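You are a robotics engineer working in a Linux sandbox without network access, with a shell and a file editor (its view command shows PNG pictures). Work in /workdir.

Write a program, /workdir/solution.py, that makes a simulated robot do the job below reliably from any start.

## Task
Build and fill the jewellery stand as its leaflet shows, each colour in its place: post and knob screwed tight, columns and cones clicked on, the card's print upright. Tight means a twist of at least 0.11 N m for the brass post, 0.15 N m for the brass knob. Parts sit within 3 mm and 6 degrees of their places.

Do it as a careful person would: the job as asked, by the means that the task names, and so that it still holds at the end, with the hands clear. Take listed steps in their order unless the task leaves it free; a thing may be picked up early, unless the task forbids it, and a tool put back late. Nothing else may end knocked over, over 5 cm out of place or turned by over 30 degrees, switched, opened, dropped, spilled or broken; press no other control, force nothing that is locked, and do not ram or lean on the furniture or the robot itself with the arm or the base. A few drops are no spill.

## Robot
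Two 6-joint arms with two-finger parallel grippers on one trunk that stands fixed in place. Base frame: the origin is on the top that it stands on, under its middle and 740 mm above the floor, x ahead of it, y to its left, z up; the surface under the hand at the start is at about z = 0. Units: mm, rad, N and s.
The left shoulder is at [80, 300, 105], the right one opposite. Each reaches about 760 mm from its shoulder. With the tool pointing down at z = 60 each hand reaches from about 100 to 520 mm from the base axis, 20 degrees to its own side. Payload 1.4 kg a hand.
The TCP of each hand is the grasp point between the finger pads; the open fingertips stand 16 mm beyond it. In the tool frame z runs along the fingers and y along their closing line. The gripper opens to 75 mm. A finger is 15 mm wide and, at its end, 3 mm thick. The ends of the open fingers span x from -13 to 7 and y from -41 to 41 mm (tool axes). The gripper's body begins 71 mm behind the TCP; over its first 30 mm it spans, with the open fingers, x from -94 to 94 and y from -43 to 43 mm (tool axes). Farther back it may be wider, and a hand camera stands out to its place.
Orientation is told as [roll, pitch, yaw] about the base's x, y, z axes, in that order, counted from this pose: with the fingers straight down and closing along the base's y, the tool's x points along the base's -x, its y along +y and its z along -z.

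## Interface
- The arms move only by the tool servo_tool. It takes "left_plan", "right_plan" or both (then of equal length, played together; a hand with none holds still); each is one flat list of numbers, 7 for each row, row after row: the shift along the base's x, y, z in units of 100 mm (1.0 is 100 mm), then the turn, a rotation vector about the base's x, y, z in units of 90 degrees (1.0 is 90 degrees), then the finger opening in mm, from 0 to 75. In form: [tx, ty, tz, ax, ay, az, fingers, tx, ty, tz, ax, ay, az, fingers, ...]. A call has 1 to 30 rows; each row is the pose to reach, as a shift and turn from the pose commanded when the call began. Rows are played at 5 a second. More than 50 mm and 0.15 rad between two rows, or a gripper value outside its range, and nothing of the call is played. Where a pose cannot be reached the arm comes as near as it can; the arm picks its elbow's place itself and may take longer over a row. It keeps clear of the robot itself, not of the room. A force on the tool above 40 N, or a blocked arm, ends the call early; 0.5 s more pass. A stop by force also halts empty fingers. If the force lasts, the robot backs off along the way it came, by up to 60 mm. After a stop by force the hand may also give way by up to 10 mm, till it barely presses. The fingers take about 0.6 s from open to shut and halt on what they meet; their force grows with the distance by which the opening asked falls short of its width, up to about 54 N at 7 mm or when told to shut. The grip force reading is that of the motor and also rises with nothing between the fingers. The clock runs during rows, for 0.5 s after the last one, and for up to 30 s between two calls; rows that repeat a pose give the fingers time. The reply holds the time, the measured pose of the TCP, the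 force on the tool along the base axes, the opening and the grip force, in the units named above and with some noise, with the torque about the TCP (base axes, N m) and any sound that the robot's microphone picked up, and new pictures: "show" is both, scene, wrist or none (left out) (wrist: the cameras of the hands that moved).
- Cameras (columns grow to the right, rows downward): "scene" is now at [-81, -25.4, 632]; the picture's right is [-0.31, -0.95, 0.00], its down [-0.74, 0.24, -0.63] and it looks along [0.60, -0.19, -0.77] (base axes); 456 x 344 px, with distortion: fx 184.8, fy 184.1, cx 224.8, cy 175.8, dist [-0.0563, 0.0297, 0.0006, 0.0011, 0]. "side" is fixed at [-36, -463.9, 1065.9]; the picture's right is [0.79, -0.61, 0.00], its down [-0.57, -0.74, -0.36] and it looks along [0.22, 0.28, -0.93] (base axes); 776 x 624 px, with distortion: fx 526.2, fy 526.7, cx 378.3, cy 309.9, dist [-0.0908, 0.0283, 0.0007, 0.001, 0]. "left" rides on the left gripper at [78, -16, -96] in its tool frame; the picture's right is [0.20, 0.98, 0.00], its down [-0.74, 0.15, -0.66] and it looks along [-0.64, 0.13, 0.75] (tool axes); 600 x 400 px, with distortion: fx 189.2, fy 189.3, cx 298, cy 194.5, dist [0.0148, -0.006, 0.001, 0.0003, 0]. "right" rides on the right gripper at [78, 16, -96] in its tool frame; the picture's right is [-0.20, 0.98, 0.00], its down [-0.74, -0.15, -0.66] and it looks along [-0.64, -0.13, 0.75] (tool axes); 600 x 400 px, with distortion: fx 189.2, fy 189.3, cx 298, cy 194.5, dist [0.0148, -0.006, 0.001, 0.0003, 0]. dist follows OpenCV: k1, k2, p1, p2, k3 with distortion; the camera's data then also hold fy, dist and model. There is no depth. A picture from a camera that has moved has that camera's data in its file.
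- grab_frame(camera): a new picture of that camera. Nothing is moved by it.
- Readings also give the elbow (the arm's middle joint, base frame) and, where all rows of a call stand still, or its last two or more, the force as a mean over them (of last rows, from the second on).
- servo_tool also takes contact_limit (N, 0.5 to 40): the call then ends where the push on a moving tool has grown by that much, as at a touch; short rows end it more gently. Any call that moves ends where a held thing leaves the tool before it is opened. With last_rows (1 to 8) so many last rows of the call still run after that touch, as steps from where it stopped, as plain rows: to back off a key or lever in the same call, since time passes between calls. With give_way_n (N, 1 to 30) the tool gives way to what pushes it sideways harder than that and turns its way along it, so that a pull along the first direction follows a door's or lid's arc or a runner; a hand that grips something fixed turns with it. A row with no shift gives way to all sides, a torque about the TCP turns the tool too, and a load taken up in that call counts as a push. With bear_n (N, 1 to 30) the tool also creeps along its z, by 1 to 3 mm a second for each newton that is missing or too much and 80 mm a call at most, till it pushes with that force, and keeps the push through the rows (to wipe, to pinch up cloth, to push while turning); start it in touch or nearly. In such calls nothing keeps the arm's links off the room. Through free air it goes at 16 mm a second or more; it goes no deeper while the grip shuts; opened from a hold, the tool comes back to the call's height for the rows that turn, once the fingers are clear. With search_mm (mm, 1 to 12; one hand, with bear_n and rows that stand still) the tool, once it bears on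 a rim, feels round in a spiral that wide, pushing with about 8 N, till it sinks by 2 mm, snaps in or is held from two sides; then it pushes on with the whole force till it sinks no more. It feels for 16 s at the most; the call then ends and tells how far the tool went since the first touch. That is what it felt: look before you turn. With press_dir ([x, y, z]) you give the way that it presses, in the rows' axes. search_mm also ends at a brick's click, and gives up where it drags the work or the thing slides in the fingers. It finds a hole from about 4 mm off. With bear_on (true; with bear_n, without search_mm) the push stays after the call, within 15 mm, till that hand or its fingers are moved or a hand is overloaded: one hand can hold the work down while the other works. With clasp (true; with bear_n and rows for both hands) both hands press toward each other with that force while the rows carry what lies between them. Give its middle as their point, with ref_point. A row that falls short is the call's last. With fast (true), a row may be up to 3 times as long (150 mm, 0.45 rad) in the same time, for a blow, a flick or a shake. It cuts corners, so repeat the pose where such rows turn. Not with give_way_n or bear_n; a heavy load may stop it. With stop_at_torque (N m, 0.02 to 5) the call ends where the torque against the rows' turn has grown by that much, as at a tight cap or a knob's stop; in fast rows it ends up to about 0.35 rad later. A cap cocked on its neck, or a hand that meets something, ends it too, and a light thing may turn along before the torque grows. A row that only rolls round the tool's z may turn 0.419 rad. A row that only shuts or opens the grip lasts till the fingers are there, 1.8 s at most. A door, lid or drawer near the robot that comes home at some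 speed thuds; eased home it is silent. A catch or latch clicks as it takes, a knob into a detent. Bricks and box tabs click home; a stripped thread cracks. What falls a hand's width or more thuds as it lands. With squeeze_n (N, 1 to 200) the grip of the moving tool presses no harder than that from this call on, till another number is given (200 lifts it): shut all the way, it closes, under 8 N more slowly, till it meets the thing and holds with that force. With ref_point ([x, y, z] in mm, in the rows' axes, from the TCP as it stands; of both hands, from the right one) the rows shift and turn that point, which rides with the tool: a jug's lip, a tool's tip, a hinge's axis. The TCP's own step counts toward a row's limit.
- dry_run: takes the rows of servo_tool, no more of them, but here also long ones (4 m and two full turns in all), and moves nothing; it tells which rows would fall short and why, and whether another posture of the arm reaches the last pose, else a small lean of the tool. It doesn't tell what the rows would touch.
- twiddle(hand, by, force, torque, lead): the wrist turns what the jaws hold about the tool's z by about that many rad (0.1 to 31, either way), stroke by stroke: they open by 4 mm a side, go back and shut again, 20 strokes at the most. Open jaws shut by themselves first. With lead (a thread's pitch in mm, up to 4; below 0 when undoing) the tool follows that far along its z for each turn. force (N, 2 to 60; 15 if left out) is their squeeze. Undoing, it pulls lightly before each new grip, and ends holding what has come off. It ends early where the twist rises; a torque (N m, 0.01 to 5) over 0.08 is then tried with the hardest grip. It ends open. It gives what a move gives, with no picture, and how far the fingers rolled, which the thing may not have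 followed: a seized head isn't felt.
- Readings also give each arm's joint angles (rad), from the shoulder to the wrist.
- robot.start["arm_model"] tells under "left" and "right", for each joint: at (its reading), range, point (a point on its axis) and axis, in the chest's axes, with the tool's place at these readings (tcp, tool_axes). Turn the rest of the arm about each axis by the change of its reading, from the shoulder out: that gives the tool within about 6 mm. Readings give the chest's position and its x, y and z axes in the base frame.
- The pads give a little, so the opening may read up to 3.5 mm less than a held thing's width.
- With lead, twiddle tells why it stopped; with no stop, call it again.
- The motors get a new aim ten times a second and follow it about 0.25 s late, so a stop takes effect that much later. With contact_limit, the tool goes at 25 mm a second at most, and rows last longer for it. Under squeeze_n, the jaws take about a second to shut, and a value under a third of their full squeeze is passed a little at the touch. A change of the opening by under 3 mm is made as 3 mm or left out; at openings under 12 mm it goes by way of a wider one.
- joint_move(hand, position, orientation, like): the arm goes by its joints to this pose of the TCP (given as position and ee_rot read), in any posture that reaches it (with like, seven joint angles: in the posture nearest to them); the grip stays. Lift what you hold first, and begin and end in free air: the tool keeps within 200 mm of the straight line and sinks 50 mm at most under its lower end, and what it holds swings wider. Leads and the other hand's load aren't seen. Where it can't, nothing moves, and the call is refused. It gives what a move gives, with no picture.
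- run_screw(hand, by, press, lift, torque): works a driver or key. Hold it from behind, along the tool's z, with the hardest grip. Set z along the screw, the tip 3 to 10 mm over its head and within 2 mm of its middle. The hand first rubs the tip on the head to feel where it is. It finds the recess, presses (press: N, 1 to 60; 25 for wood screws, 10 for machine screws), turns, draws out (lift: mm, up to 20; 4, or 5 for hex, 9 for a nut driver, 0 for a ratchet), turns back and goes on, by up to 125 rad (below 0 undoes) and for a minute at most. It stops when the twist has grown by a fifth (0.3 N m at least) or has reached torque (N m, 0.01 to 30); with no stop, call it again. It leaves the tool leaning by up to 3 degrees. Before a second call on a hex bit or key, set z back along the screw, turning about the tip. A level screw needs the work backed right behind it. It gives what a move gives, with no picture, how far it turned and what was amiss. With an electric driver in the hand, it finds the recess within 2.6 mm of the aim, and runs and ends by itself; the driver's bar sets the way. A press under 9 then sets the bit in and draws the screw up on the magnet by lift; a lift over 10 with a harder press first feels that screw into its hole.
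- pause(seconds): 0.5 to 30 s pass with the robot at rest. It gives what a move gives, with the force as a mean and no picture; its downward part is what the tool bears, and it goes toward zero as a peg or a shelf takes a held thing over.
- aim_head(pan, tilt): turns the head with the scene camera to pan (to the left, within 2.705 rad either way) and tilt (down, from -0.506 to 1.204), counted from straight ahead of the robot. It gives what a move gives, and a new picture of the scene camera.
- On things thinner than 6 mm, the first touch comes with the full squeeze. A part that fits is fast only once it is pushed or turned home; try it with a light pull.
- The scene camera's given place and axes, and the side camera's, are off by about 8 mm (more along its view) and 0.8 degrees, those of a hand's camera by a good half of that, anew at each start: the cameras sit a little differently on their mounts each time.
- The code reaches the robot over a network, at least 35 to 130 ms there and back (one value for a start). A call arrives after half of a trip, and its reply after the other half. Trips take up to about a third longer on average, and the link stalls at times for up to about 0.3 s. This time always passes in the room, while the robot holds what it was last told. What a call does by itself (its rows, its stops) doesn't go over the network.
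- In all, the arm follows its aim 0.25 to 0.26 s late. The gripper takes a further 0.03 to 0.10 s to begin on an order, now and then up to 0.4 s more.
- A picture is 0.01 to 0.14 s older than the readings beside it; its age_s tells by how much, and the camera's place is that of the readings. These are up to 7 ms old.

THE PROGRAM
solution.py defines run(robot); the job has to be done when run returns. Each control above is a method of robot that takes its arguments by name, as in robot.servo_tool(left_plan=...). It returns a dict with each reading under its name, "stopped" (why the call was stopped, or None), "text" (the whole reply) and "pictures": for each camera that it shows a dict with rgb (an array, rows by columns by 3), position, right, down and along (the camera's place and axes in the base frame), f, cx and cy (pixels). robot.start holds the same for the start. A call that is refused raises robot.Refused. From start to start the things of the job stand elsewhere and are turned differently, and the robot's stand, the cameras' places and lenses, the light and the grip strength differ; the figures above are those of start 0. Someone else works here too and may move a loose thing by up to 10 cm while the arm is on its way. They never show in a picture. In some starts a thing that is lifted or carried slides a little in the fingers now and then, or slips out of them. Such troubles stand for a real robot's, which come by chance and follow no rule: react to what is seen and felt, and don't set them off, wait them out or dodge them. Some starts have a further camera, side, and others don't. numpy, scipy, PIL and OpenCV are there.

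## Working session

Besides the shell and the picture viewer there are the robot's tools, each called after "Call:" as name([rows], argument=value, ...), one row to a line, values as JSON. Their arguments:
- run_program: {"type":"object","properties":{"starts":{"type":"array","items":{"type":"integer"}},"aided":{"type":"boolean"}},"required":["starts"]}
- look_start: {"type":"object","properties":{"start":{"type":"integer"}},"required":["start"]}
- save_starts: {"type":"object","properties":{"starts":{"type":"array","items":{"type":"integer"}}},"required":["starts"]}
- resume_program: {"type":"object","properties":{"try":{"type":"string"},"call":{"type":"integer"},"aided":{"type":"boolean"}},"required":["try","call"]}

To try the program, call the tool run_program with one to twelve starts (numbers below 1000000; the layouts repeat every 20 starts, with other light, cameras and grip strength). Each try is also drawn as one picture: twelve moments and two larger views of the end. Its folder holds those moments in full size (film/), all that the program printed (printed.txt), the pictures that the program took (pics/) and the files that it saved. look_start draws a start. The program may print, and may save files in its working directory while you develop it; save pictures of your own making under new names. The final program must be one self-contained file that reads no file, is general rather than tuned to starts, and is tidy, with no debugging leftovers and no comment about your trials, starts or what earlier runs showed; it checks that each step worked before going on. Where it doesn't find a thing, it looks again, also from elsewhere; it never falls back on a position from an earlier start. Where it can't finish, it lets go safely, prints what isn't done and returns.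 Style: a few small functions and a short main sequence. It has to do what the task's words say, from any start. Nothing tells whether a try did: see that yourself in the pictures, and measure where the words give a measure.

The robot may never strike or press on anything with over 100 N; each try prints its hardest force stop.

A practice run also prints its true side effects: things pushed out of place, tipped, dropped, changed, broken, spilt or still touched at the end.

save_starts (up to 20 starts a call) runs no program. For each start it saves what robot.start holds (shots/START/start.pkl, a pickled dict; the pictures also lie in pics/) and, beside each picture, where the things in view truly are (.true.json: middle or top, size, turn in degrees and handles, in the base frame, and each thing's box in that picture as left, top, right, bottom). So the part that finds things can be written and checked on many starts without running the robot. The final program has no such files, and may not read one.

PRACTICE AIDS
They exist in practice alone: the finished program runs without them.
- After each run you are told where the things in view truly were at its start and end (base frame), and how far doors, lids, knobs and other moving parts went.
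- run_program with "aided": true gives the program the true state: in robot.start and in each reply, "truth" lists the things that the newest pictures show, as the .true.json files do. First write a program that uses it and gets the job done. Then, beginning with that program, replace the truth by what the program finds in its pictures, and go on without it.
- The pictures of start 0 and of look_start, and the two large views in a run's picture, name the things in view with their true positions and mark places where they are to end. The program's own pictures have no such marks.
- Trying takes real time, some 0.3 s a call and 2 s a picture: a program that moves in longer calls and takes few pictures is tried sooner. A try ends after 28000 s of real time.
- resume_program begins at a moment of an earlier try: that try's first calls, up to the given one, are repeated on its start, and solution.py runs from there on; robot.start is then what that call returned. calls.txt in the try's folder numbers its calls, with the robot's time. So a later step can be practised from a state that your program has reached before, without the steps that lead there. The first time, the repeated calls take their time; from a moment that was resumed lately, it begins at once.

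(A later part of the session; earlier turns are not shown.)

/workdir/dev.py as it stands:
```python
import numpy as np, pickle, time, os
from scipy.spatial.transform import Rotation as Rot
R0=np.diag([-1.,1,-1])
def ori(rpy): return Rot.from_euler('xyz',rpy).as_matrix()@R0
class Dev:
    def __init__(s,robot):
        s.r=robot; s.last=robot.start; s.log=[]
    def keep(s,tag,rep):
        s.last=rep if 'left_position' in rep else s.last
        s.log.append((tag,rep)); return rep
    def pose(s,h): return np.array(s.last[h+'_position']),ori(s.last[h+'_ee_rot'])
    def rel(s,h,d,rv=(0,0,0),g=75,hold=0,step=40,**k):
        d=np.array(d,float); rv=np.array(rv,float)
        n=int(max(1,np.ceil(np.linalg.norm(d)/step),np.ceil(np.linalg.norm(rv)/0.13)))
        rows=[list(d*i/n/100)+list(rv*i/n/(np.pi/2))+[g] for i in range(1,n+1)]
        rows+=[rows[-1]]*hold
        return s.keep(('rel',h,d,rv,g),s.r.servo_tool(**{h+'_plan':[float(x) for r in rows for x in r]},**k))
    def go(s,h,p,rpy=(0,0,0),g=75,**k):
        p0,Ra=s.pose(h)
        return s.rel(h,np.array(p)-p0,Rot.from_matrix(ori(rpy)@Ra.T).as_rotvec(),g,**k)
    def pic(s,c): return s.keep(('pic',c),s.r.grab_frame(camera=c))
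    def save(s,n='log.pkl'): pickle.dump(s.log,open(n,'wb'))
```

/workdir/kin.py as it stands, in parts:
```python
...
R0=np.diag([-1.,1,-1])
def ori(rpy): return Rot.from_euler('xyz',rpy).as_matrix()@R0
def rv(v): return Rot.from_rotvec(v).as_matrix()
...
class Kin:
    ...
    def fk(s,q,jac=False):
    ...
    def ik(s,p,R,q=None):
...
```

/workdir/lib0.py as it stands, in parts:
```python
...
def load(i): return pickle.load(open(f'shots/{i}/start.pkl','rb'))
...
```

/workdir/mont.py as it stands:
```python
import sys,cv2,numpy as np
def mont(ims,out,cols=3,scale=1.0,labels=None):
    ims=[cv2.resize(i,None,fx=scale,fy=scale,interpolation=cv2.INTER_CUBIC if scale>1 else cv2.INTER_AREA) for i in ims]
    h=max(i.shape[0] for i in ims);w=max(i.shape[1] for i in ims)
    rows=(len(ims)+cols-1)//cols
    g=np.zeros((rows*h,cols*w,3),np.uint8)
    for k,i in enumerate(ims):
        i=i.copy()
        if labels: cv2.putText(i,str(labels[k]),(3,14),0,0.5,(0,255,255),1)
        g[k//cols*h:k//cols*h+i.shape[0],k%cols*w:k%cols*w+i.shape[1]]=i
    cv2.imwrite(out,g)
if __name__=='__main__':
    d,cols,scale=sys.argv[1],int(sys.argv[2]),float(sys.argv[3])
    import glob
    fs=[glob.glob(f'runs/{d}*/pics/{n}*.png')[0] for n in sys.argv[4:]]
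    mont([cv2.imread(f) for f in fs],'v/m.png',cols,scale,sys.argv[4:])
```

View /workdir/v/m.png

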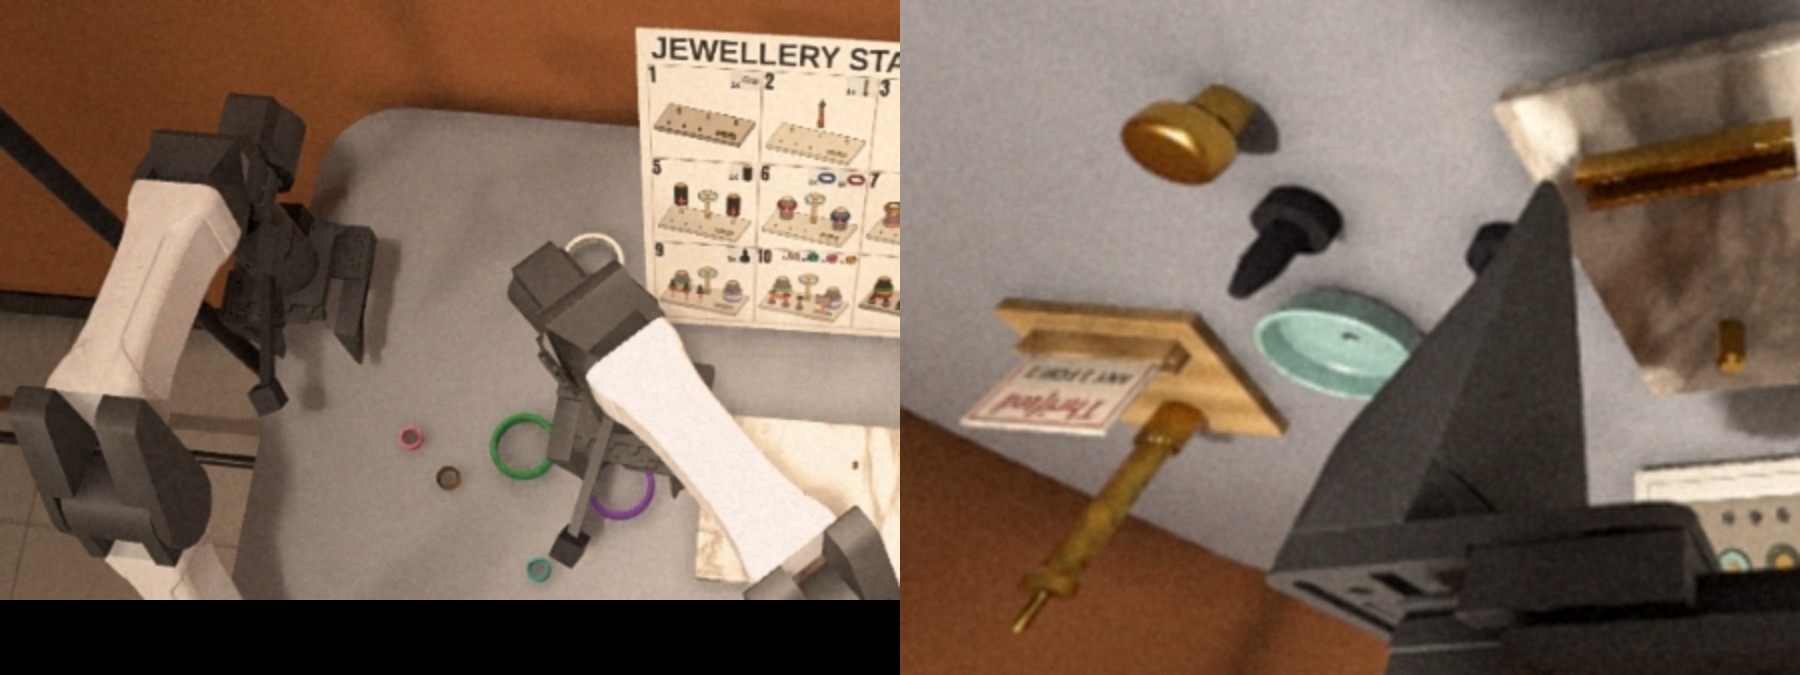

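```bash
cd /workdir; cat >> dev.py <<'E'
import sys; sys.path.insert(0,'/workdir')
from kin import Kin,J,rv
class Arm:
    def __init__(s,d,h):
        s.d=d;s.h=h;s.k=Kin(d.r.start,h); s.p,s.R=d.pose(h); s.g=75
    def q(s): return np.array(s.d.last[s.h+'_joint angles'])[J]
    def play(s,poses,g=None,**k):
        s.g=s.g if g is None else g
        rows=[list((p-s.p)/100)+list(Rot.from_matrix(R@s.R.T).as_rotvec()/(np.pi/2))+[s.g] for p,R in poses]
        r=s.d.r.servo_tool(**{s.h+'_plan':[float(x) for r in rows for x in r]},**k)
        s.p,s.R=poses[-1]
        if 'out of reach' in r['text'] or r['stopped']: print('!!',r['stopped'],[l for l in r['text'].split('\n') if 'reach' in l])
        return s.d.keep(('play',s.h,s.p,s.R,s.g),r)
    def ok(s,p,R,m=0.04):
        q,e=s.k.ik(np.array(p,float),R,s.q()); return e<.1 and (q>s.k.rng[:,0]+m).all() and (q<s.k.rng[:,1]-m).all()
    def go(s,p,R,hold=0,step=40,**k):
        p=np.array(p,float)
        if not s.ok(p,R): print('skip',p); return None
        qa,_=s.k.ik(s.p,s.R,s.q());qb,_=s.k.ik(p,R,qa)
        n=int(max(1,np.ceil(np.linalg.norm(p-s.p)/step*1.15),np.ceil(np.linalg.norm(Rot.from_matrix(R@s.R.T).as_rotvec())/0.11)))
        poses=[s.k.fk(qa+(qb-qa)*i/n) for i in range(1,n+1)]
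        poses+=[poses[-1]]*hold
        while len(poses)>30: s.play(poses[:20]); poses=poses[20:]
        return s.play(poses,**k)
def tool(yaw=0,lean=0,side=0):
    return rv([0,0,yaw])@rv([0,-lean,0])@rv([side,0,0])@R0
E
cat > body.py <<'E'
def run(robot):
    d=Dev(robot); a=Arm(d,'right')
    a.go(a.p+[0,0,25],a.R)
    a.go((300,-230,140),tool())
    a.go((300,-230,110),tool())
    q0,_=a.k.ik(a.p,a.R,a.q())
    # all joints: staircase
    for s in list(np.arange(0,0.05,0.005))+list(np.arange(0.05,-0.05,-0.005))+list(np.arange(-0.05,0.001,0.005)):
        a.play([a.k.fk(q0+s*np.array([1,1,-1,1,1,1]))])
    for i in range(4): d.keep(('pause',),robot.pause(seconds=1))
    rng=np.random.default_rng(0)
    for i in range(45):
        for t in range(100):
            p=np.array([rng.uniform(220,380),rng.uniform(-400,-40),rng.uniform(75,170)])
            R=tool(rng.uniform(-1.2,1.2),rng.uniform(-0.1,0.45),rng.uniform(-0.2,0.2))
            cam=p+R@[78,16,-96]; al=R@[-.64,-.13,.75]; hit=cam-al*cam[2]/al[2]
            if a.ok(p,R,0.06) and np.hypot(hit[0]-340,(hit[1]+227)/1.5)<90 and (p+R@[-90,0,-80])[0]<450: break
        a.go(p,R,hold=1,show='wrist',g=[75,75,40,0][i%4])
    d.save()
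E
cat dev.py body.py > solution.py
```

```text
(no output)
```

Call:
run_program(starts=[3,1,7])

```text
start 3: the program ran to its end; ended at 163 s after 93 calls; force stops 0; side effects: none; picture: runs/004_start3/film.png
truly, at the start (base frame, mm): marble base middle [329.0, -227.0, 19.0], turned -88.0 degrees; red bangle middle [444.0, 10.0, 8.0], turned 178.0 degrees; yellow bangle middle [166.0, -68.0, 8.0], turned 145.0 degrees; green bangle middle [356.0, 108.0, 8.0], turned -172.0 degrees; blue bangle middle [130.0, 104.0, 8.0], turned 153.0 degrees; white bangle middle [561.0, 68.0, 8.0], turned -172.0 degrees; purple bangle middle [325.0, 5.0, 8.0], turned 150.0 degrees; gold ring middle [315.0, 181.0, 5.0], turned -161.0 degrees; pink ring middle [353.0, 226.0, 5.0], turned -177.0 degrees; teal ring middle [232.0, 75.0, 5.0], turned 175.0 degrees; trinket dish middle [363.0, -514.0, 8.0], turned -180.0 degrees; price card middle [342.0, -629.0, 31.0], turned -107.0 degrees; bangle column middle [456.0, -467.0, 41.0], turned -92.0 degrees; bangle column middle [534.0, -518.0, 41.0], turned -55.0 degrees; ring cone middle [202.0, -375.0, 22.0], turned -76.0 degrees; ring cone middle [321.0, -412.0, 22.0], turned -93.0 degrees
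truly, at the end (base frame, mm): marble base middle [329.0, -227.0, 19.0], turned -88.0 degrees; red bangle middle [444.0, 10.0, 8.0], turned 178.0 degrees; yellow bangle middle [166.0, -68.0, 8.0], turned 145.0 degrees; green bangle middle [356.0, 108.0, 8.0], turned -172.0 degrees; blue bangle middle [130.0, 104.0, 8.0], turned 153.0 degrees; white bangle middle [561.0, 68.0, 8.0], turned -172.0 degrees; purple bangle middle [325.0, 5.0, 8.0], turned 150.0 degrees; gold ring middle [315.0, 181.0, 5.0], turned -161.0 degrees; pink ring middle [353.0, 226.0, 5.0], turned -177.0 degrees; teal ring middle [232.0, 75.0, 5.0], turned 175.0 degrees; trinket dish middle [363.0, -514.0, 8.0], turned -180.0 degrees; price card middle [342.0, -629.0, 31.0], turned -107.0 degrees; bangle column middle [456.0, -467.0, 41.0], turned -92.0 degrees; bangle column middle [534.0, -518.0, 41.0], turned -55.0 degrees; ring cone middle [202.0, -375.0, 22.0], turned -76.0 degrees; ring cone middle [321.0, -412.0, 22.0], turned -93.0 degrees

start 1: the program ran to its end; ended at 161 s after 93 calls; force stops 0; side effects: none; picture: runs/004_start1/film.png
truly, at the start (base frame, mm): marble base middle [306.0, -234.0, 19.0], turned -99.0 degrees; red bangle middle [435.0, 6.0, 8.0], turned 177.0 degrees; yellow bangle middle [249.0, 8.0, 8.0], turned -176.0 degrees; green bangle middle [351.0, 113.0, 8.0], turned -170.0 degrees; blue bangle middle [251.0, 119.0, 8.0], turned 172.0 degrees; white bangle middle [454.0, 155.0, 8.0], turned -179.0 degrees; purple bangle middle [345.0, 7.0, 8.0], turned -179.0 degrees; gold ring middle [270.0, 233.0, 5.0], turned 166.0 degrees; pink ring middle [491.0, 81.0, 5.0], turned -177.0 degrees; teal ring middle [127.0, 72.0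, 5.0], turned -167.0 degrees; trinket dish middle [352.0, -512.0, 8.0], turned -158.0 degrees; price card middle [364.0, -662.0, 31.0], turned -85.0 degrees; bangle column middle [447.0, -445.0, 41.0], turned -105.0 degrees; bangle column middle [473.0, -536.0, 41.0], turned -85.0 degrees; ring cone middle [166.0, -424.0, 22.0], turned -104.0 degrees; ring cone middle [297.0, -431.0, 22.0], turned -101.0 degrees
truly, at the end (base frame, mm): marble base middle [306.0, -234.0, 19.0], turned -99.0 degrees; red bangle middle [435.0, 6.0, 8.0], turned 177.0 degrees; yellow bangle middle [249.0, 8.0, 8.0], turned -176.0 degrees; green bangle middle [351.0, 113.0, 8.0], turned -170.0 degrees; blue bangle middle [251.0, 119.0, 8.0], turned 172.0 degrees; white bangle middle [454.0, 155.0, 8.0], turned -179.0 degrees; purple bangle middle [345.0, 7.0, 8.0], turned -179.0 degrees; gold ring middle [270.0, 233.0, 5.0], turned 166.0 degrees; pink ring middle [491.0, 81.0, 5.0], turned -177.0 degrees; teal ring middle [127.0, 72.0, 5.0], turned -167.0 degrees; trinket dish middle [352.0, -512.0, 8.0], turned -158.0 degrees; price card middle [364.0, -662.0, 31.0], turned -85.0 degrees; bangle column middle [447.0, -445.0, 41.0], turned -105.0 degrees; bangle column middle [473.0, -536.0, 41.0], turned -85.0 degrees; ring cone middle [166.0, -424.0, 22.0], turned -104.0 degrees; ring cone middle [297.0, -431.0, 22.0], turned -101.0 degrees

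start 7: the program ran to its end; ended at 164 s after 93 calls; force stops 0; side effects: none; picture: runs/004_start7/film.png
truly, at the start (base frame, mm): marble base middle [317.0, -242.0, 19.0], turned -92.0 degrees; red bangle middle [446.0, -14.0, 8.0], turned 178.0 degrees; yellow bangle middle [118.0, -36.0, 8.0], turned 175.0 degrees; green bangle middle [352.0, 95.0, 8.0], turned 177.0 degrees; blue bangle middle [179.0, 84.0, 8.0], turned -169.0 degrees; white bangle middle [448.0, 121.0, 8.0], turned 171.0 degrees; purple bangle middle [311.0, -27.0, 8.0], turned 174.0 degrees; gold ring middle [298.0, 172.0, 5.0], turned 174.0 degrees; pink ring middle [397.0, 232.0, 5.0], turned 152.0 degrees; teal ring middle [140.0, 184.0, 5.0], turned -149.0 degrees; trinket dish middle [346.0, -504.0, 8.0], turned -178.0 degrees; price card middle [355.0, -627.0, 31.0], turned -117.0 degrees; bangle column middle [445.0, -444.0, 41.0], turned -77.0 degrees; bangle column middle [572.0, -454.0, 41.0], turned -101.0 degrees; ring cone middle [221.0, -446.0, 22.0], turned -53.0 degrees; ring cone middle [195.0, -349.0, 22.0], turned -98.0 degrees
truly, at the end (base frame, mm): marble base middle [317.0, -242.0, 19.0], turned -92.0 degrees; red bangle middle [446.0, -14.0, 8.0], turned 178.0 degrees; yellow bangle middle [118.0, -36.0, 8.0], turned 175.0 degrees; green bangle middle [352.0, 95.0, 8.0], turned 177.0 degrees; blue bangle middle [179.0, 84.0, 8.0], turned -169.0 degrees; white bangle middle [448.0, 121.0, 8.0], turned 171.0 degrees; purple bangle middle [311.0, -27.0, 8.0], turned 174.0 degrees; gold ring middle [298.0, 172.0, 5.0], turned 174.0 degrees; pink ring middle [397.0, 232.0, 5.0], turned 152.0 degrees; teal ring middle [140.0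, 184.0, 5.0], turned -149.0 degrees; trinket dish middle [346.0, -504.0, 8.0], turned -178.0 degrees; price card middle [355.0, -627.0, 31.0], turned -117.0 degrees; bangle column middle [445.0, -444.0, 41.0], turned -77.0 degrees; bangle column middle [572.0, -454.0, 41.0], turned -101.0 degrees; ring cone middle [221.0, -446.0, 22.0], turned -53.0 degrees; ring cone middle [195.0, -349.0, 22.0], turned -98.0 degrees
```

```bash
cd /workdir; cat runs/004_start3/printed.txt | head; cat > an1.py <<'E'
from kin import *
import sys
np.set_printoptions(precision=1,suppress=True,linewidth=200)
for n in (3,1):
  st=pickle.load(open(f'shots/{n}/start.pkl','rb'));k=Kin(st,'right')
  L=pickle.load(open(f'runs/004_start{n}/log.pkl','rb'))
  print('start',n)
  qp=None
  for i,(tag,r) in enumerate(L):
    q=np.array(r['right_joint angles'])[J]
    q,_=k.ik(np.array(r['right_position']),ori(r['right_ee_rot']),q)
    if tag[0]=='play': qc,_=k.ik(tag[2],tag[3],q)
    Jc=k.fk(q,True)[2]; tau=Jc.T@np.r_[np.array(r['right_force'])/1000,r['right_moment']]
    if (n==3 and (i<28 or 43<i<70)) or (n==1 and 3<i<24 and i%2): print(i,tag[0],(qc-q)*1000,'moved',(q-qp)*1000 if qp is not None else '','tau',np.round(tau*10,1))
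    qp=q
E
python3 an1.py
```

```text
start 3
0 play [  0.3   8.4 -13.4   9.5  -0.2  -0.7] moved  tau [ 0.4  4.8 11.8  7.9 -1.7  1.6]
1 play [  5.9 -19.8  15.  -12.9   7.9  31.9] moved [1326.2 -289.8  375.3  -63.2  -18.3 1281.2] tau [ -0.2  -2.2 -11.9  -8.1   0.4  -0.2]
2 play [  2.9 -14.2  12.8 -31.2   5.6  10. ] moved [   2.9   -4.3  119.8 -100.7    2.2   21.8] tau [-0.4 -2.6 -9.8 -5.8 -0.7  0.4]
3 play [  2.4 -15.   13.  -11.    6.1   9.4] moved [  0.5   0.8  -0.2 -20.2  -0.5   0.6] tau [ -0.2  -2.1 -10.9  -7.3  -0.   -0.2]
4 play [  6.  -10.    7.6  -5.6  11.1  15. ] moved [ 1.4  0.   0.4 -0.4  0.  -0.6] tau [-0.8 -2.2 -9.5 -5.7  0.1 -0.1]
5 play [11.4 -6.   3.3 -2.2 16.7 14.4] moved [-0.4  1.  -0.7  1.6 -0.5  5.6] tau [-3.5  1.1  0.7 -0.3  2.2 -1.2]
6 play [ 6.6  0.5 -2.1  1.8 13.5 13.6] moved [ 9.8 -1.4  0.4  1.   8.2  5.8] tau [-3.   1.2  2.5  1.2  1.8 -1.2]
7 play [ 8.6  3.9 -6.6  4.7 14.3 10.6] moved [ 3.   1.6 -0.5  2.1  4.2  8. ] tau [-3.3  2.5  8.5  4.8  2.4 -1.6]
8 play [  9.6   9.1 -11.3   6.5  12.8  13.7] moved [ 3.9 -0.3 -0.3  3.2  6.5  1.9] tau [-1.6  3.4 14.6  9.2  1.6 -1.8]
9 play [  8.3  13.9 -15.8   7.6  12.6  13.3] moved [ 6.3  0.2 -0.5  3.9  5.2  5.3] tau [-3.6  3.7 15.3  9.7  2.9 -1.3]
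10 play [ 10.1  14.8 -19.1  11.8  13.3  17.1] moved [ 3.2  4.1 -1.7  0.8  4.3  1.2] tau [ 0.4  3.  13.6  8.8 -0.2 -0.8]
11 play [  8.2  11.2 -13.1   8.5  12.9  13.2] moved [  6.9   8.6 -11.    8.3   5.4   8.9] tau [ 0.2  3.7 13.7  8.1 -0.  -0.7]
12 play [  8.4  16.2 -18.4  11.5  13.4  15.4] moved [4.8 0.  0.3 2.  4.5 2.8] tau [ 0.3  3.7 16.  10.6 -0.1 -0.7]
13 play [ 10.8  15.8 -16.5  10.4  10.5  14.7] moved [ 2.6  5.4 -6.9  6.1  7.9  5.7] tau [-2.4  4.5 12.9  6.5  1.8 -1.3]
14 play [  5.8  10.8 -11.5   5.4   5.5   9.7] moved [0. 0. 0. 0. 0. 0.] tau [-0.8 -0.1 10.   8.8  0.2 -0.8]
15 play [ 2.6  6.7 -7.1  2.5  1.9  4.5] moved [-1.8 -1.   0.6 -2.1 -1.4  0.2] tau [-0.8  3.3 12.1  7.7  0.4 -0.1]
16 play [-2.   1.5 -1.8 -2.5 -3.1 -0.1] moved [-0.4  0.3 -0.3  0.   0.  -0.4] tau [ 0.4  3.9  6.6  1.6 -0.3 -0.3]
17 play [-3.6 -2.1  2.4 -5.8 -6.7 -5.7] moved [-3.4 -1.4  0.7 -1.7 -1.4  0.6] tau [ 2.8 -0.8 -3.2 -1.7 -1.7  0.7]
18 play [ -8.   -7.6   8.6  -8.3 -11.6 -10.2] moved [-0.6  0.5 -1.2 -2.5 -0.1 -0.6] tau [ 1.7 -1.  -8.3 -5.8 -1.1  1.2]
19 play [-12.8 -13.3  14.4 -13.3 -16.6 -15. ] moved [-0.2  0.7 -0.8  0.1  0.  -0.2] tau [  2.   -2.5 -10.4  -6.4  -1.3   1.1]
20 play [ -9.  -15.3   9.6  -8.9 -13.1 -14. ] moved [-8.9 -3.   9.8 -9.5 -8.5 -5.9] tau [  2.   -2.3 -12.4  -8.3  -1.4   1.7]
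21 play [ -7.1 -17.9  12.1  -9.3 -10.2  -9.1] moved [-6.9 -2.4  2.5 -4.6 -7.9 -9.9] tau [  0.2  -1.5 -11.8  -8.5  -0.1   0.8]
22 play [-11.7 -22.9  17.1 -13.5 -12.4  -9.7] moved [-0.4 -0.  -0.  -0.8 -2.8 -4.4] tau [  2.   -3.5 -15.1  -9.4  -1.8   1.2]
23 play [ -7.3 -14.6   9.1  -7.1 -13.3  -9.3] moved [ -9.4 -13.2  13.  -11.3  -4.2  -5.4] tau [  3.4  -0.8 -10.1  -7.9  -2.4   1.3]
24 play [ -4.9 -13.5   7.5  -7.4 -10.1  -9.9] moved [-7.4 -6.1  6.6 -4.7 -8.2 -4.4] tau [  0.6  -2.3 -12.7  -8.6  -1.    1.3]
25 play [ -8.1 -17.6  12.2 -10.6 -13.7 -11.1] moved [-1.8 -1.   0.3 -1.8 -1.4 -3.8] tau [  1.5  -3.2 -12.6  -8.1  -0.8   1. ]
26 play [ -5.5 -19.7  14.  -11.3 -10.4  -5.5] moved [ -7.5  -2.9   3.2  -4.3  -8.2 -10.5] tau [  2.8  -3.9 -16.7 -10.7  -1.8   0.9]
27 play [-10.3 -15.    9.1  -9.6 -13.9  -9.3] moved [-0.3 -9.7  9.9 -6.7 -1.5 -1.3] tau [-0.4 -2.  -9.9 -6.6 -0.2  0.7]
44 pause [  7.8  12.5 -14.5   7.7  11.   12.7] moved [-0.1  0.3 -0.8  0.4 -0.  -0.1] tau [-0.5  1.  12.8 10.   0.6 -1. ]
45 pause [  7.2  11.9 -13.6   7.3  11.   14.2] moved [ 0.5  0.5 -1.   0.5 -0.  -1.5] tau [-0.3  1.7 11.6  8.6  0.6 -1.2]
46 pause [  7.   11.5 -12.7   6.8  11.   13.9] moved [ 0.3  0.4 -0.9  0.4  0.   0.3] tau [-1.5  3.1 12.4  7.9  1.1 -1.3]
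47 pause [  7.   11.2 -12.    6.4  11.   14. ] moved [-0.1  0.3 -0.8  0.4 -0.  -0.1] tau [-1.   2.7 11.   7.1  1.1 -0.9]
48 play [ -0.2 -15.1  17.6 -14.8  12.7  14.5] moved [  -0.9 -350.9  416.1 -217.1  215.6  866.7] tau [  0.3  -2.4 -11.6  -7.4  -0.2   0.4]
49 play [ -6.6  12.3 -17.   12.5 -10.1 -14.7] moved [  -57.4   342.2  -414.8   238.7  -247.3 -1847.6] tau [ 0.9  5.8 12.2  5.  -1.6  1.7]
50 play [ -7.8  -8.5  13.1 -16.1  13.1   8.9] moved [-157.9 -271.3  229.3  -91.4  149.1   38.1] tau [ 2.1 -1.9 -8.9 -5.  -0.5 -1.1]
51 play [ -4.8  11.1 -18.3  -8.5 -10.6  15.4] moved [-141.6  164.    -8.1  -54.5 -181.3  378.5] tau [ 0.4  3.8 15.4 10.5 -0.2  0.8]
52 play [  4.9  10.5 -15.   13.   16.4  23.6] moved [1030.3   36.2 -146.1   26.1  340.7 2136.8] tau [-1.3  2.8  7.   3.9  0.3 -1. ]
53 play [-15.4 -13.2  14.4  -1.7 -16.7 -26. ] moved [ -734.8  -243.5   314.7     3.9  -338.8 -1984.1] tau [ 2.2 -1.5 -7.7 -4.7 -2.2  0.8]
54 play [  6.4  13.1 -17.    9.6  16.2 -10.8] moved [128.  153.7 -92.1   5.3 109.8 -40.6] tau [-2.   2.5 12.3  7.5 -0.2  0.8]
55 play [  2.3  -8.2  -1.  -10.4 -16.8 -11.4] moved [ 126.1  -76.4   -0.7  -38.6 -257.4  -79.4] tau [-2.  -1.5 -6.1 -3.1  1.2  0.1]
56 play [ -5.3  13.9 -17.1  10.3   8.7  15. ] moved [-154.9  529.1 -567.1  193.6  115.7  416.8] tau [ 5.5  3.8 15.1 10.8 -2.3 -0.3]
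57 play [  5.  -17.4  15.4   5.2  11.   13.8] moved [  47.5 -214.9  100.9   -0.8  122.  1219.5] tau [ -2.   -2.6 -14.7 -11.7  -1.1   1.8]
58 play [ 3.5 12.4 -8.7  9.6 16.9 19.8] moved [ 520.2   58.7 -212.5  125.   197.1  310.6] tau [-0.7  5.9 15.8 11.1  0.1 -2.2]
59 play [-10.5 -10.   14.5 -12.4 -11.1 -21.1] moved [ -581.7  -532.8   583.9  -108.9  -181.7 -2334.3] tau [ 2.8 -2.5 -9.3 -4.2 -1.3  0.1]
60 play [ -2.3   6.  -11.2  15.2   9.5  17.9] moved [ 457.4  508.9 -406.8   78.3    6.8  844.3] tau [ 0.2  4.9 12.3  5.5 -0.8 -0.5]
61 play [ -0.7  -6.2   9.4  -8.6  -7.5 -20.5] moved [-1049.4  -317.3   422.9   -24.2   -84.5 -1651.9] tau [  0.8  -3.5 -12.8  -6.7   1.3  -0.7]
62 play [-1.1  7.6 -8.7  8.8 13.2 20.7] moved [ 962.6  186.4 -340.7   62.4  176.5 1853.2] tau [-1.6  4.1 15.9  9.   0.3 -1.2]
63 play [  5.4  14.4 -15.3  -8.8   9.2  21.1] moved [   5.8  204.   -43.1  -51.    49.2 1309.8] tau [-0.7  4.7 17.  12.7  1.  -2.6]
64 play [  8.3 -15.8  15.6   5.   -8.7 -15.2] moved [  85.9 -192.8    5.6   68.7  -70.6 -672.1] tau [ -2.4  -3.2 -12.9  -9.1   1.3   1.7]
65 play [ -5.8   6.1  19.8 -16.9  -9.7  13.1] moved [-170.5   10.5   80.1 -179.3  -47.5  296.4] tau [ 3.9 -3.6 -3.5  0.3 -2.3 -0.1]
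66 play [-10.5  -7.6   9.1  10.  -16.2 -28.2] moved [ -736.4  -200.2   253.8     7.7  -156.9 -1488.3] tau [  1.3  -2.7 -10.4  -5.6  -1.3   0.5]
67 play [  2.5   9.7 -15.   -8.8  16.2  21.1] moved [446.1 144.6 -49.3 -56.7 162.8 788.5] tau [ 0.5  3.5 14.6  9.7  0.  -1.6]
68 play [  3.3 -19.4  15.6 -11.2  12.2  20.2] moved [320.3 -89.5 147.3 -70.1  58.6 739.5] tau [ -3.6  -3.3 -10.   -5.4   2.1   0.3]
69 play [  3.8  12.2 -14.1  10.3 -13.8 -12.2] moved [  -0.1   70.1 -294.6  156.3 -177.7 -561.7] tau [ 2.1  6.3 15.5  6.9  0.8 -0.7]
start 1
5 play [ 8.3 -9.9  3.6  6.6 12.4 11.3] moved [ 2.1 -0.9  0.8 -0.2  3.1  1.1] tau [-2.7 -0.7 -4.4 -3.1  1.6 -0.9]
7 play [10.2 -0.3 -6.6  6.9 10.6 14.2] moved [ 2.7 -0.4  0.3  6.7  5.5  5.7] tau [-2.1  1.9  7.4  4.2  1.6 -0.7]
9 play [  9.8   6.3 -13.7   9.3  13.7  12.8] moved [ 2.4  3.6 -3.1  4.5  2.7  5.4] tau [-1.6  3.4 14.5  9.6  1.4 -1.2]
11 play [  7.2  13.5 -17.8  10.1  13.   16.2] moved [ 6.3  4.6 -5.7  4.9  6.2  2.4] tau [-2.   4.4 15.6  9.4  1.7 -1.5]
13 play [  5.7  14.6 -20.2  12.3  11.4  12.7] moved [ 7.6  2.9 -0.4  0.6  6.3  4.7] tau [-1.8  3.5 13.5  8.2  1.2 -1.4]
15 play [ 0.2  3.9 -5.4 -1.8  1.4  3.1] moved [-3.9  0.3 -2.3  2.  -0.   0.1] tau [ 1.2  6.5 14.6  6.4  0.  -0.5]
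17 play [-7.8 -4.9  3.5 -8.4 -7.5 -5.9] moved [-0.2 -1.1  1.2 -2.   0.6 -0.2] tau [-0.9  0.3  0.4  0.2  0.3  0.3]
19 play [ -4.  -13.1  11.8 -10.  -10.8  -7.1] moved [-6.4 -3.3  3.7 -3.1 -5.4 -3.5] tau [ 2.1 -1.7 -5.9 -3.6 -1.3  0.9]
21 play [ -7.9 -16.2  13.  -10.  -10.6 -12.9] moved [-7.4 -9.3  5.7 -5.3 -8.9 -4.4] tau [  2.6  -2.6 -14.1 -10.   -2.5   1.6]
23 play [ -7.  -19.9  12.8  -7.5  -8.6 -12. ] moved [ -9.8  -7.   11.  -10.3 -11.7  -4.8] tau [  0.6  -1.4 -15.2 -12.1  -1.    1.2]
```

```bash
cd /workdir; cat > cam.py <<'E'
import numpy as np, cv2
from kin import *
def intr(p): return np.array([[p['f'],0,p['cx']],[0,p['fy'],p['cy']],[0,0,1.]]),np.array(p['dist'],float)
def campose(p): return np.array(p['position'],float),Rot.from_matrix(np.array([p['right'],p['down'],p['along']]).T).as_matrix()
def proj(p,pose,X):
    c,R=pose; Y=(np.asarray(X,float)-c)@R; z=np.maximum(Y[...,2],1e-3); x=Y[...,0]/z;y=Y[...,1]/z
    k1,k2,p1,p2,k3=p['dist']; r2=np.minimum(x*x+y*y,4.5); g=1+k1*r2+k2*r2*r2
    return np.stack([p['f']*(x*g+2*p1*x*y+p2*(r2+2*x*x))+p['cx'],p['fy']*(y*g+p1*(r2+2*y*y)+2*p2*x*y)+p['cy']],-1)
def rays(p,pose,uv):
    K,D=intr(p); n=cv2.undistortPointsIter(np.asarray(uv,float).reshape(-1,1,2),K,D,None,None,(3,30,1e-9)).reshape(-1,2)
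    return np.c_[n,np.ones(len(n))]@pose[1].T
def hit(p,pose,uv,z):
    d=rays(p,pose,uv); return pose[0]+d*((z-pose[0][2])/d[:,2:])
def warp(p,pose,O,ex,ey,w,h,img=None):
    u,v=np.meshgrid(np.arange(w),np.arange(h)); X=np.asarray(O)+u[...,None]*np.asarray(ex)+v[...,None]*np.asarray(ey)
    m=proj(p,pose,X).astype(np.float32)
    return cv2.remap(p['rgb'] if img is None else img,m[...,0],m[...,1],cv2.INTER_CUBIC)
E
python3 -c "
from cam import *
from mont import mont
L=pickle.load(open('runs/004_start3/log.pkl','rb'))
P=[r['pictures']['right'] for t,r in L if r.get('pictures')]
print(len(P))
Rb=rv([0,0,np.radians(-88)])
ims=[warp(p,campose(p),np.array([329,-227,20])+Rb@[-200,130,0],Rb[:,0],-Rb[:,1],400,260)[:,:,::-1] for p in P[:20]]
mont(ims,'v/m.png',5,1,list(range(20)))
"
```

```text
45
```

View /workdir/v/m.png

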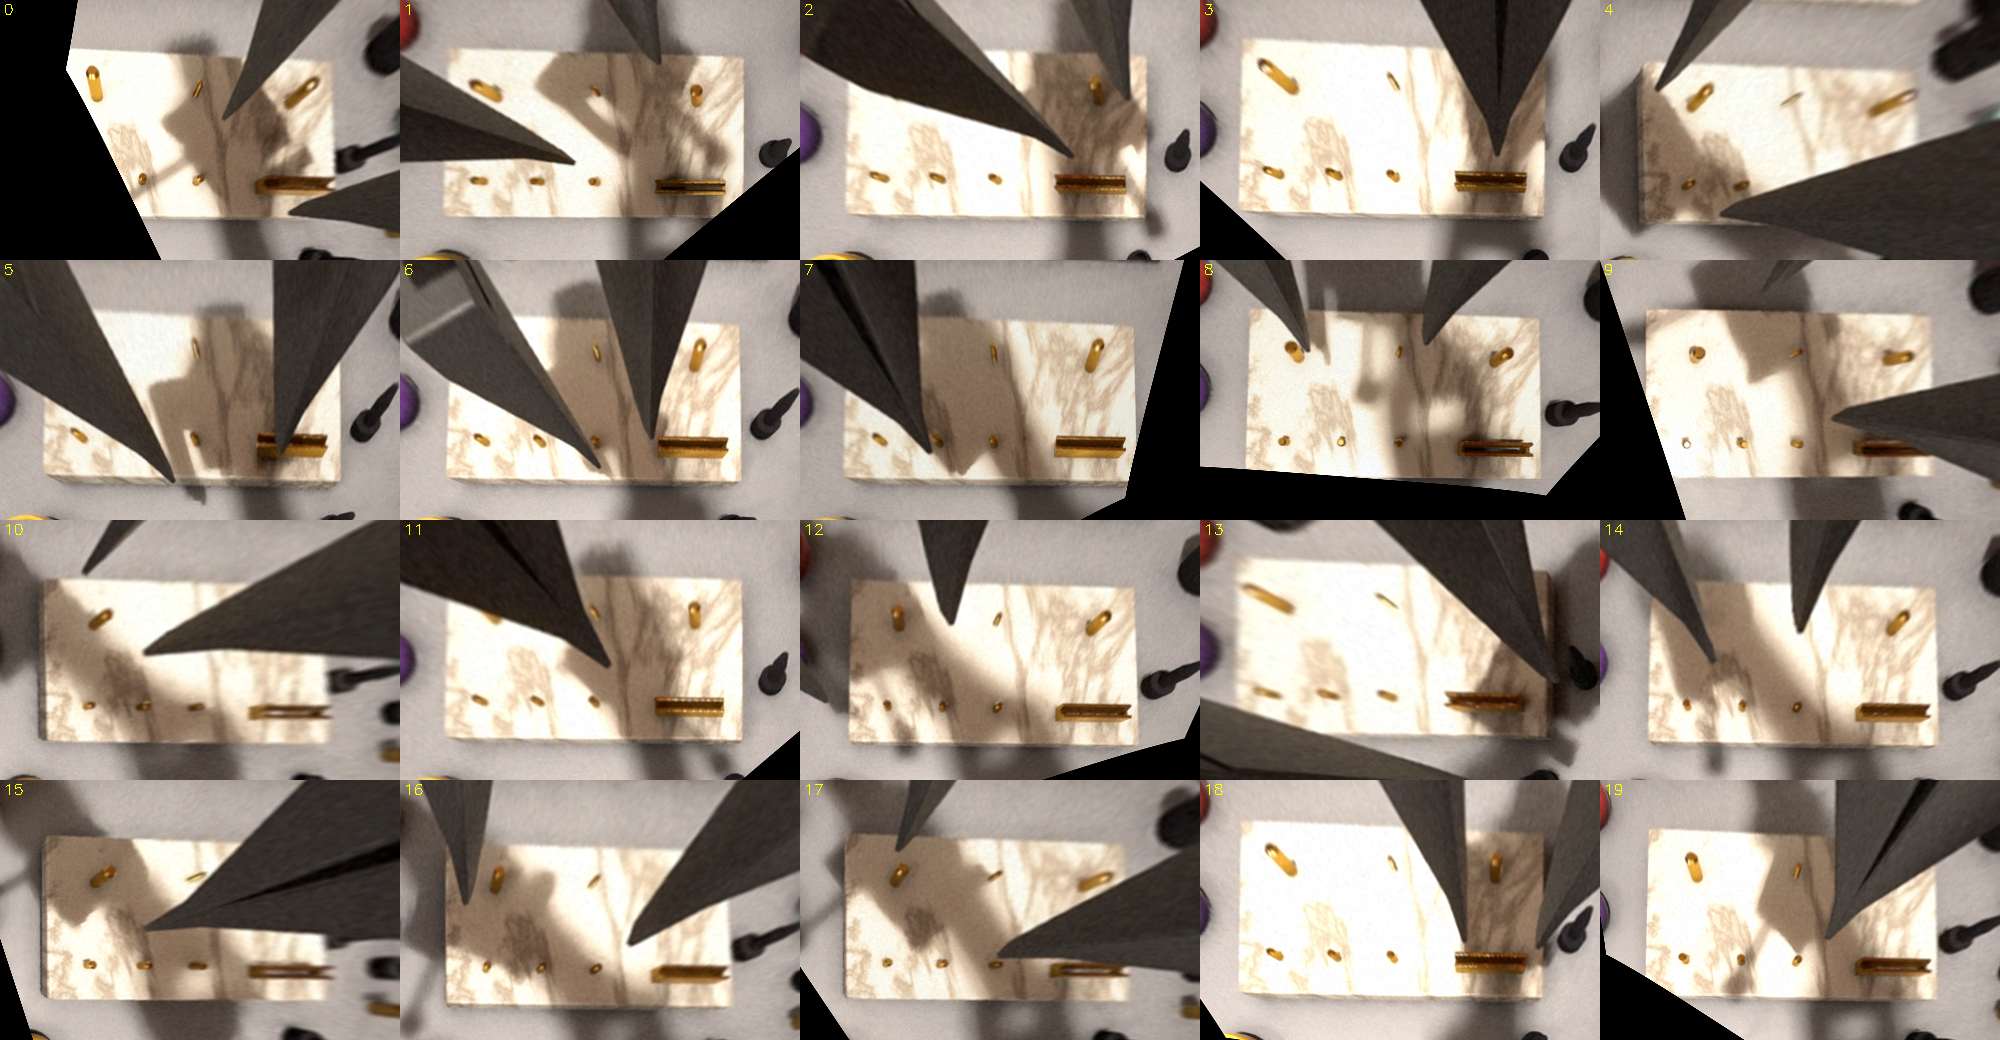

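```bash
cd /workdir; python3 -c "
import cv2,numpy as np
from mont import mont
a=cv2.imread('runs/003_start3/pics/006_right.png');b=cv2.imread('runs/003_start3/pics/016_right.png');c=cv2.imread('runs/003_start3/pics/015_right.png')
z=lambda i:cv2.resize(i,None,fx=5,fy=5,interpolation=cv2.INTER_NEAREST)
mont([z(a[0:120,350:550]),z(b[0:120,360:560]),z(a[60:180,60:260]),z(c[10:130,170:370])],'v/m.png',2)
"
```

```text
(no output)
```

View /workdir/v/m.png

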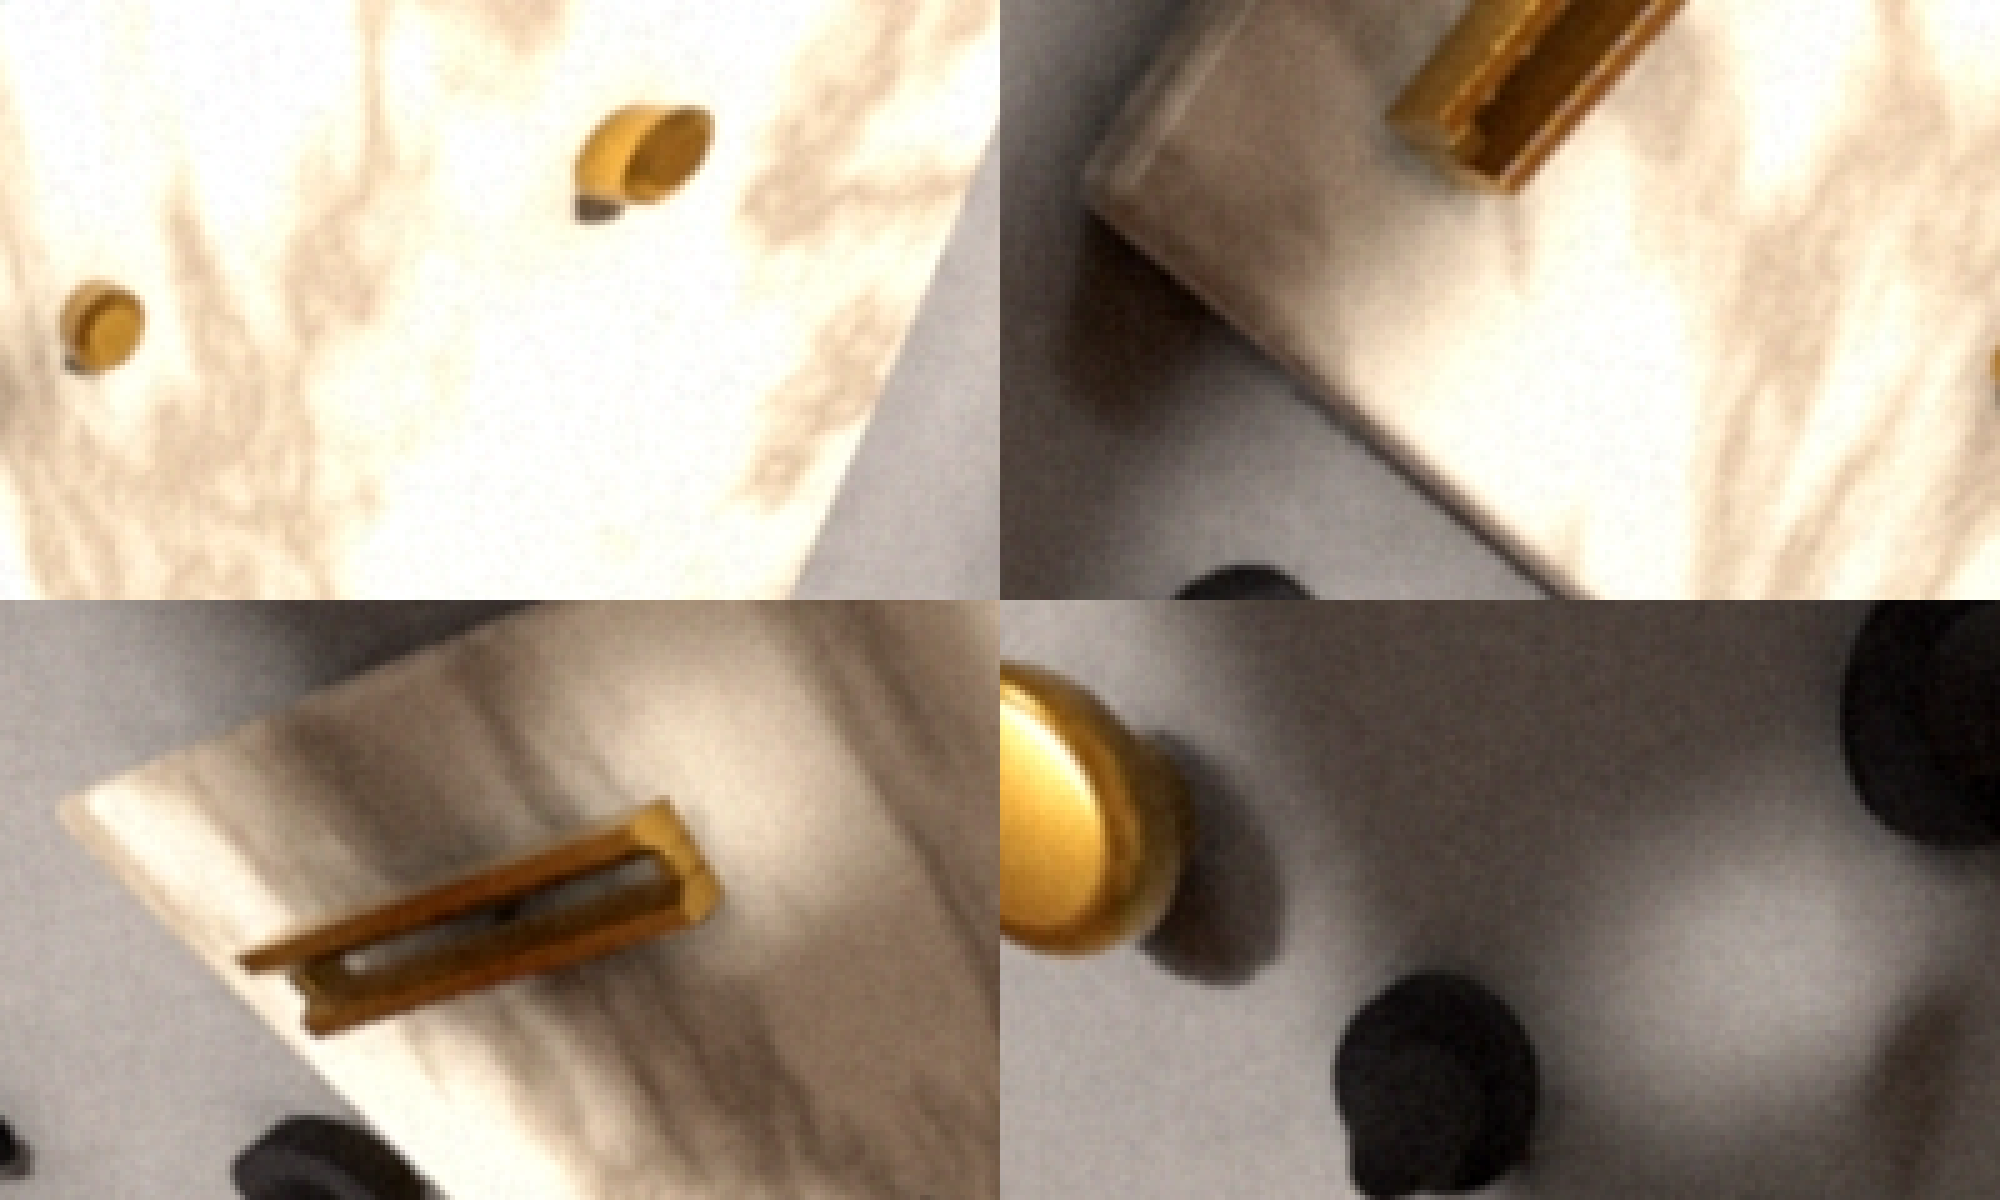

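```bash
cd /workdir; python3 -c "
from cam import *
from mont import mont
out=[]
for n in (1,7):
  L=pickle.load(open(f'runs/004_start{n}/log.pkl','rb'))
  for g in (75,40,0):
    P=[r['pictures']['right']['rgb'] for t,r in L if r.get('pictures') and t[4]==g]
    print(n,g,[r['right_grip_width'] for t,r in L if r.get('pictures') and t[4]==g][:6])
    m=np.percentile(np.array(P,np.float32),70,axis=0)
    m=(255*(m/255)**0.6).astype(np.uint8)[130:,130:490,::-1]
    m=cv2.resize(m,None,fx=2,fy=2,interpolation=cv2.INTER_CUBIC)
    for u in range(150,490,50): cv2.putText(m,str(u),((u-130)*2,10),0,.35,(0,0,255));cv2.line(m,((u-130)*2,0),((u-130)*2,20),(0,0,255))
    for v in range(150,400,50): cv2.putText(m,str(v),(0,(v-130)*2),0,.35,(0,0,255));cv2.line(m,(0,(v-130)*2),(20,(v-130)*2),(0,0,255))
    out.append(m)
mont(out[:4],'v/m.png',2)
p=L[-1][1]['pictures']['right'];r=L[-1][1]
c,R=campose(p);Rt=ori(r['right_ee_rot']);print(Rt.T@(c-r['right_position']),Rt.T@R)
"
```

```text
1 75 [75.0, 75.0, 75.0, 75.0, 74.5, 74.5]
1 40 [40.0, 39.8, 39.6, 40.0, 39.8, 39.8]
1 0 [0.0, 0.0, 0.0, 0.0, 0.0, 0.0]
7 75 [74.9, 74.9, 74.9, 74.9, 74.9, 74.9]
7 40 [40.0, 40.0, 40.0, 40.3, 39.6, 39.6]
7 0 [0.0, 0.0, 0.0, 0.0, 0.0, 0.0]
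[ 78.53476357  16.56761258 -96.67437677] [[-2.02736167e-01 -7.38880046e-01 -6.42615223e-01]
 [ 9.79232980e-01 -1.53580697e-01 -1.32347048e-01]
 [-9.04700536e-04 -6.56101553e-01  7.54672071e-01]]
```

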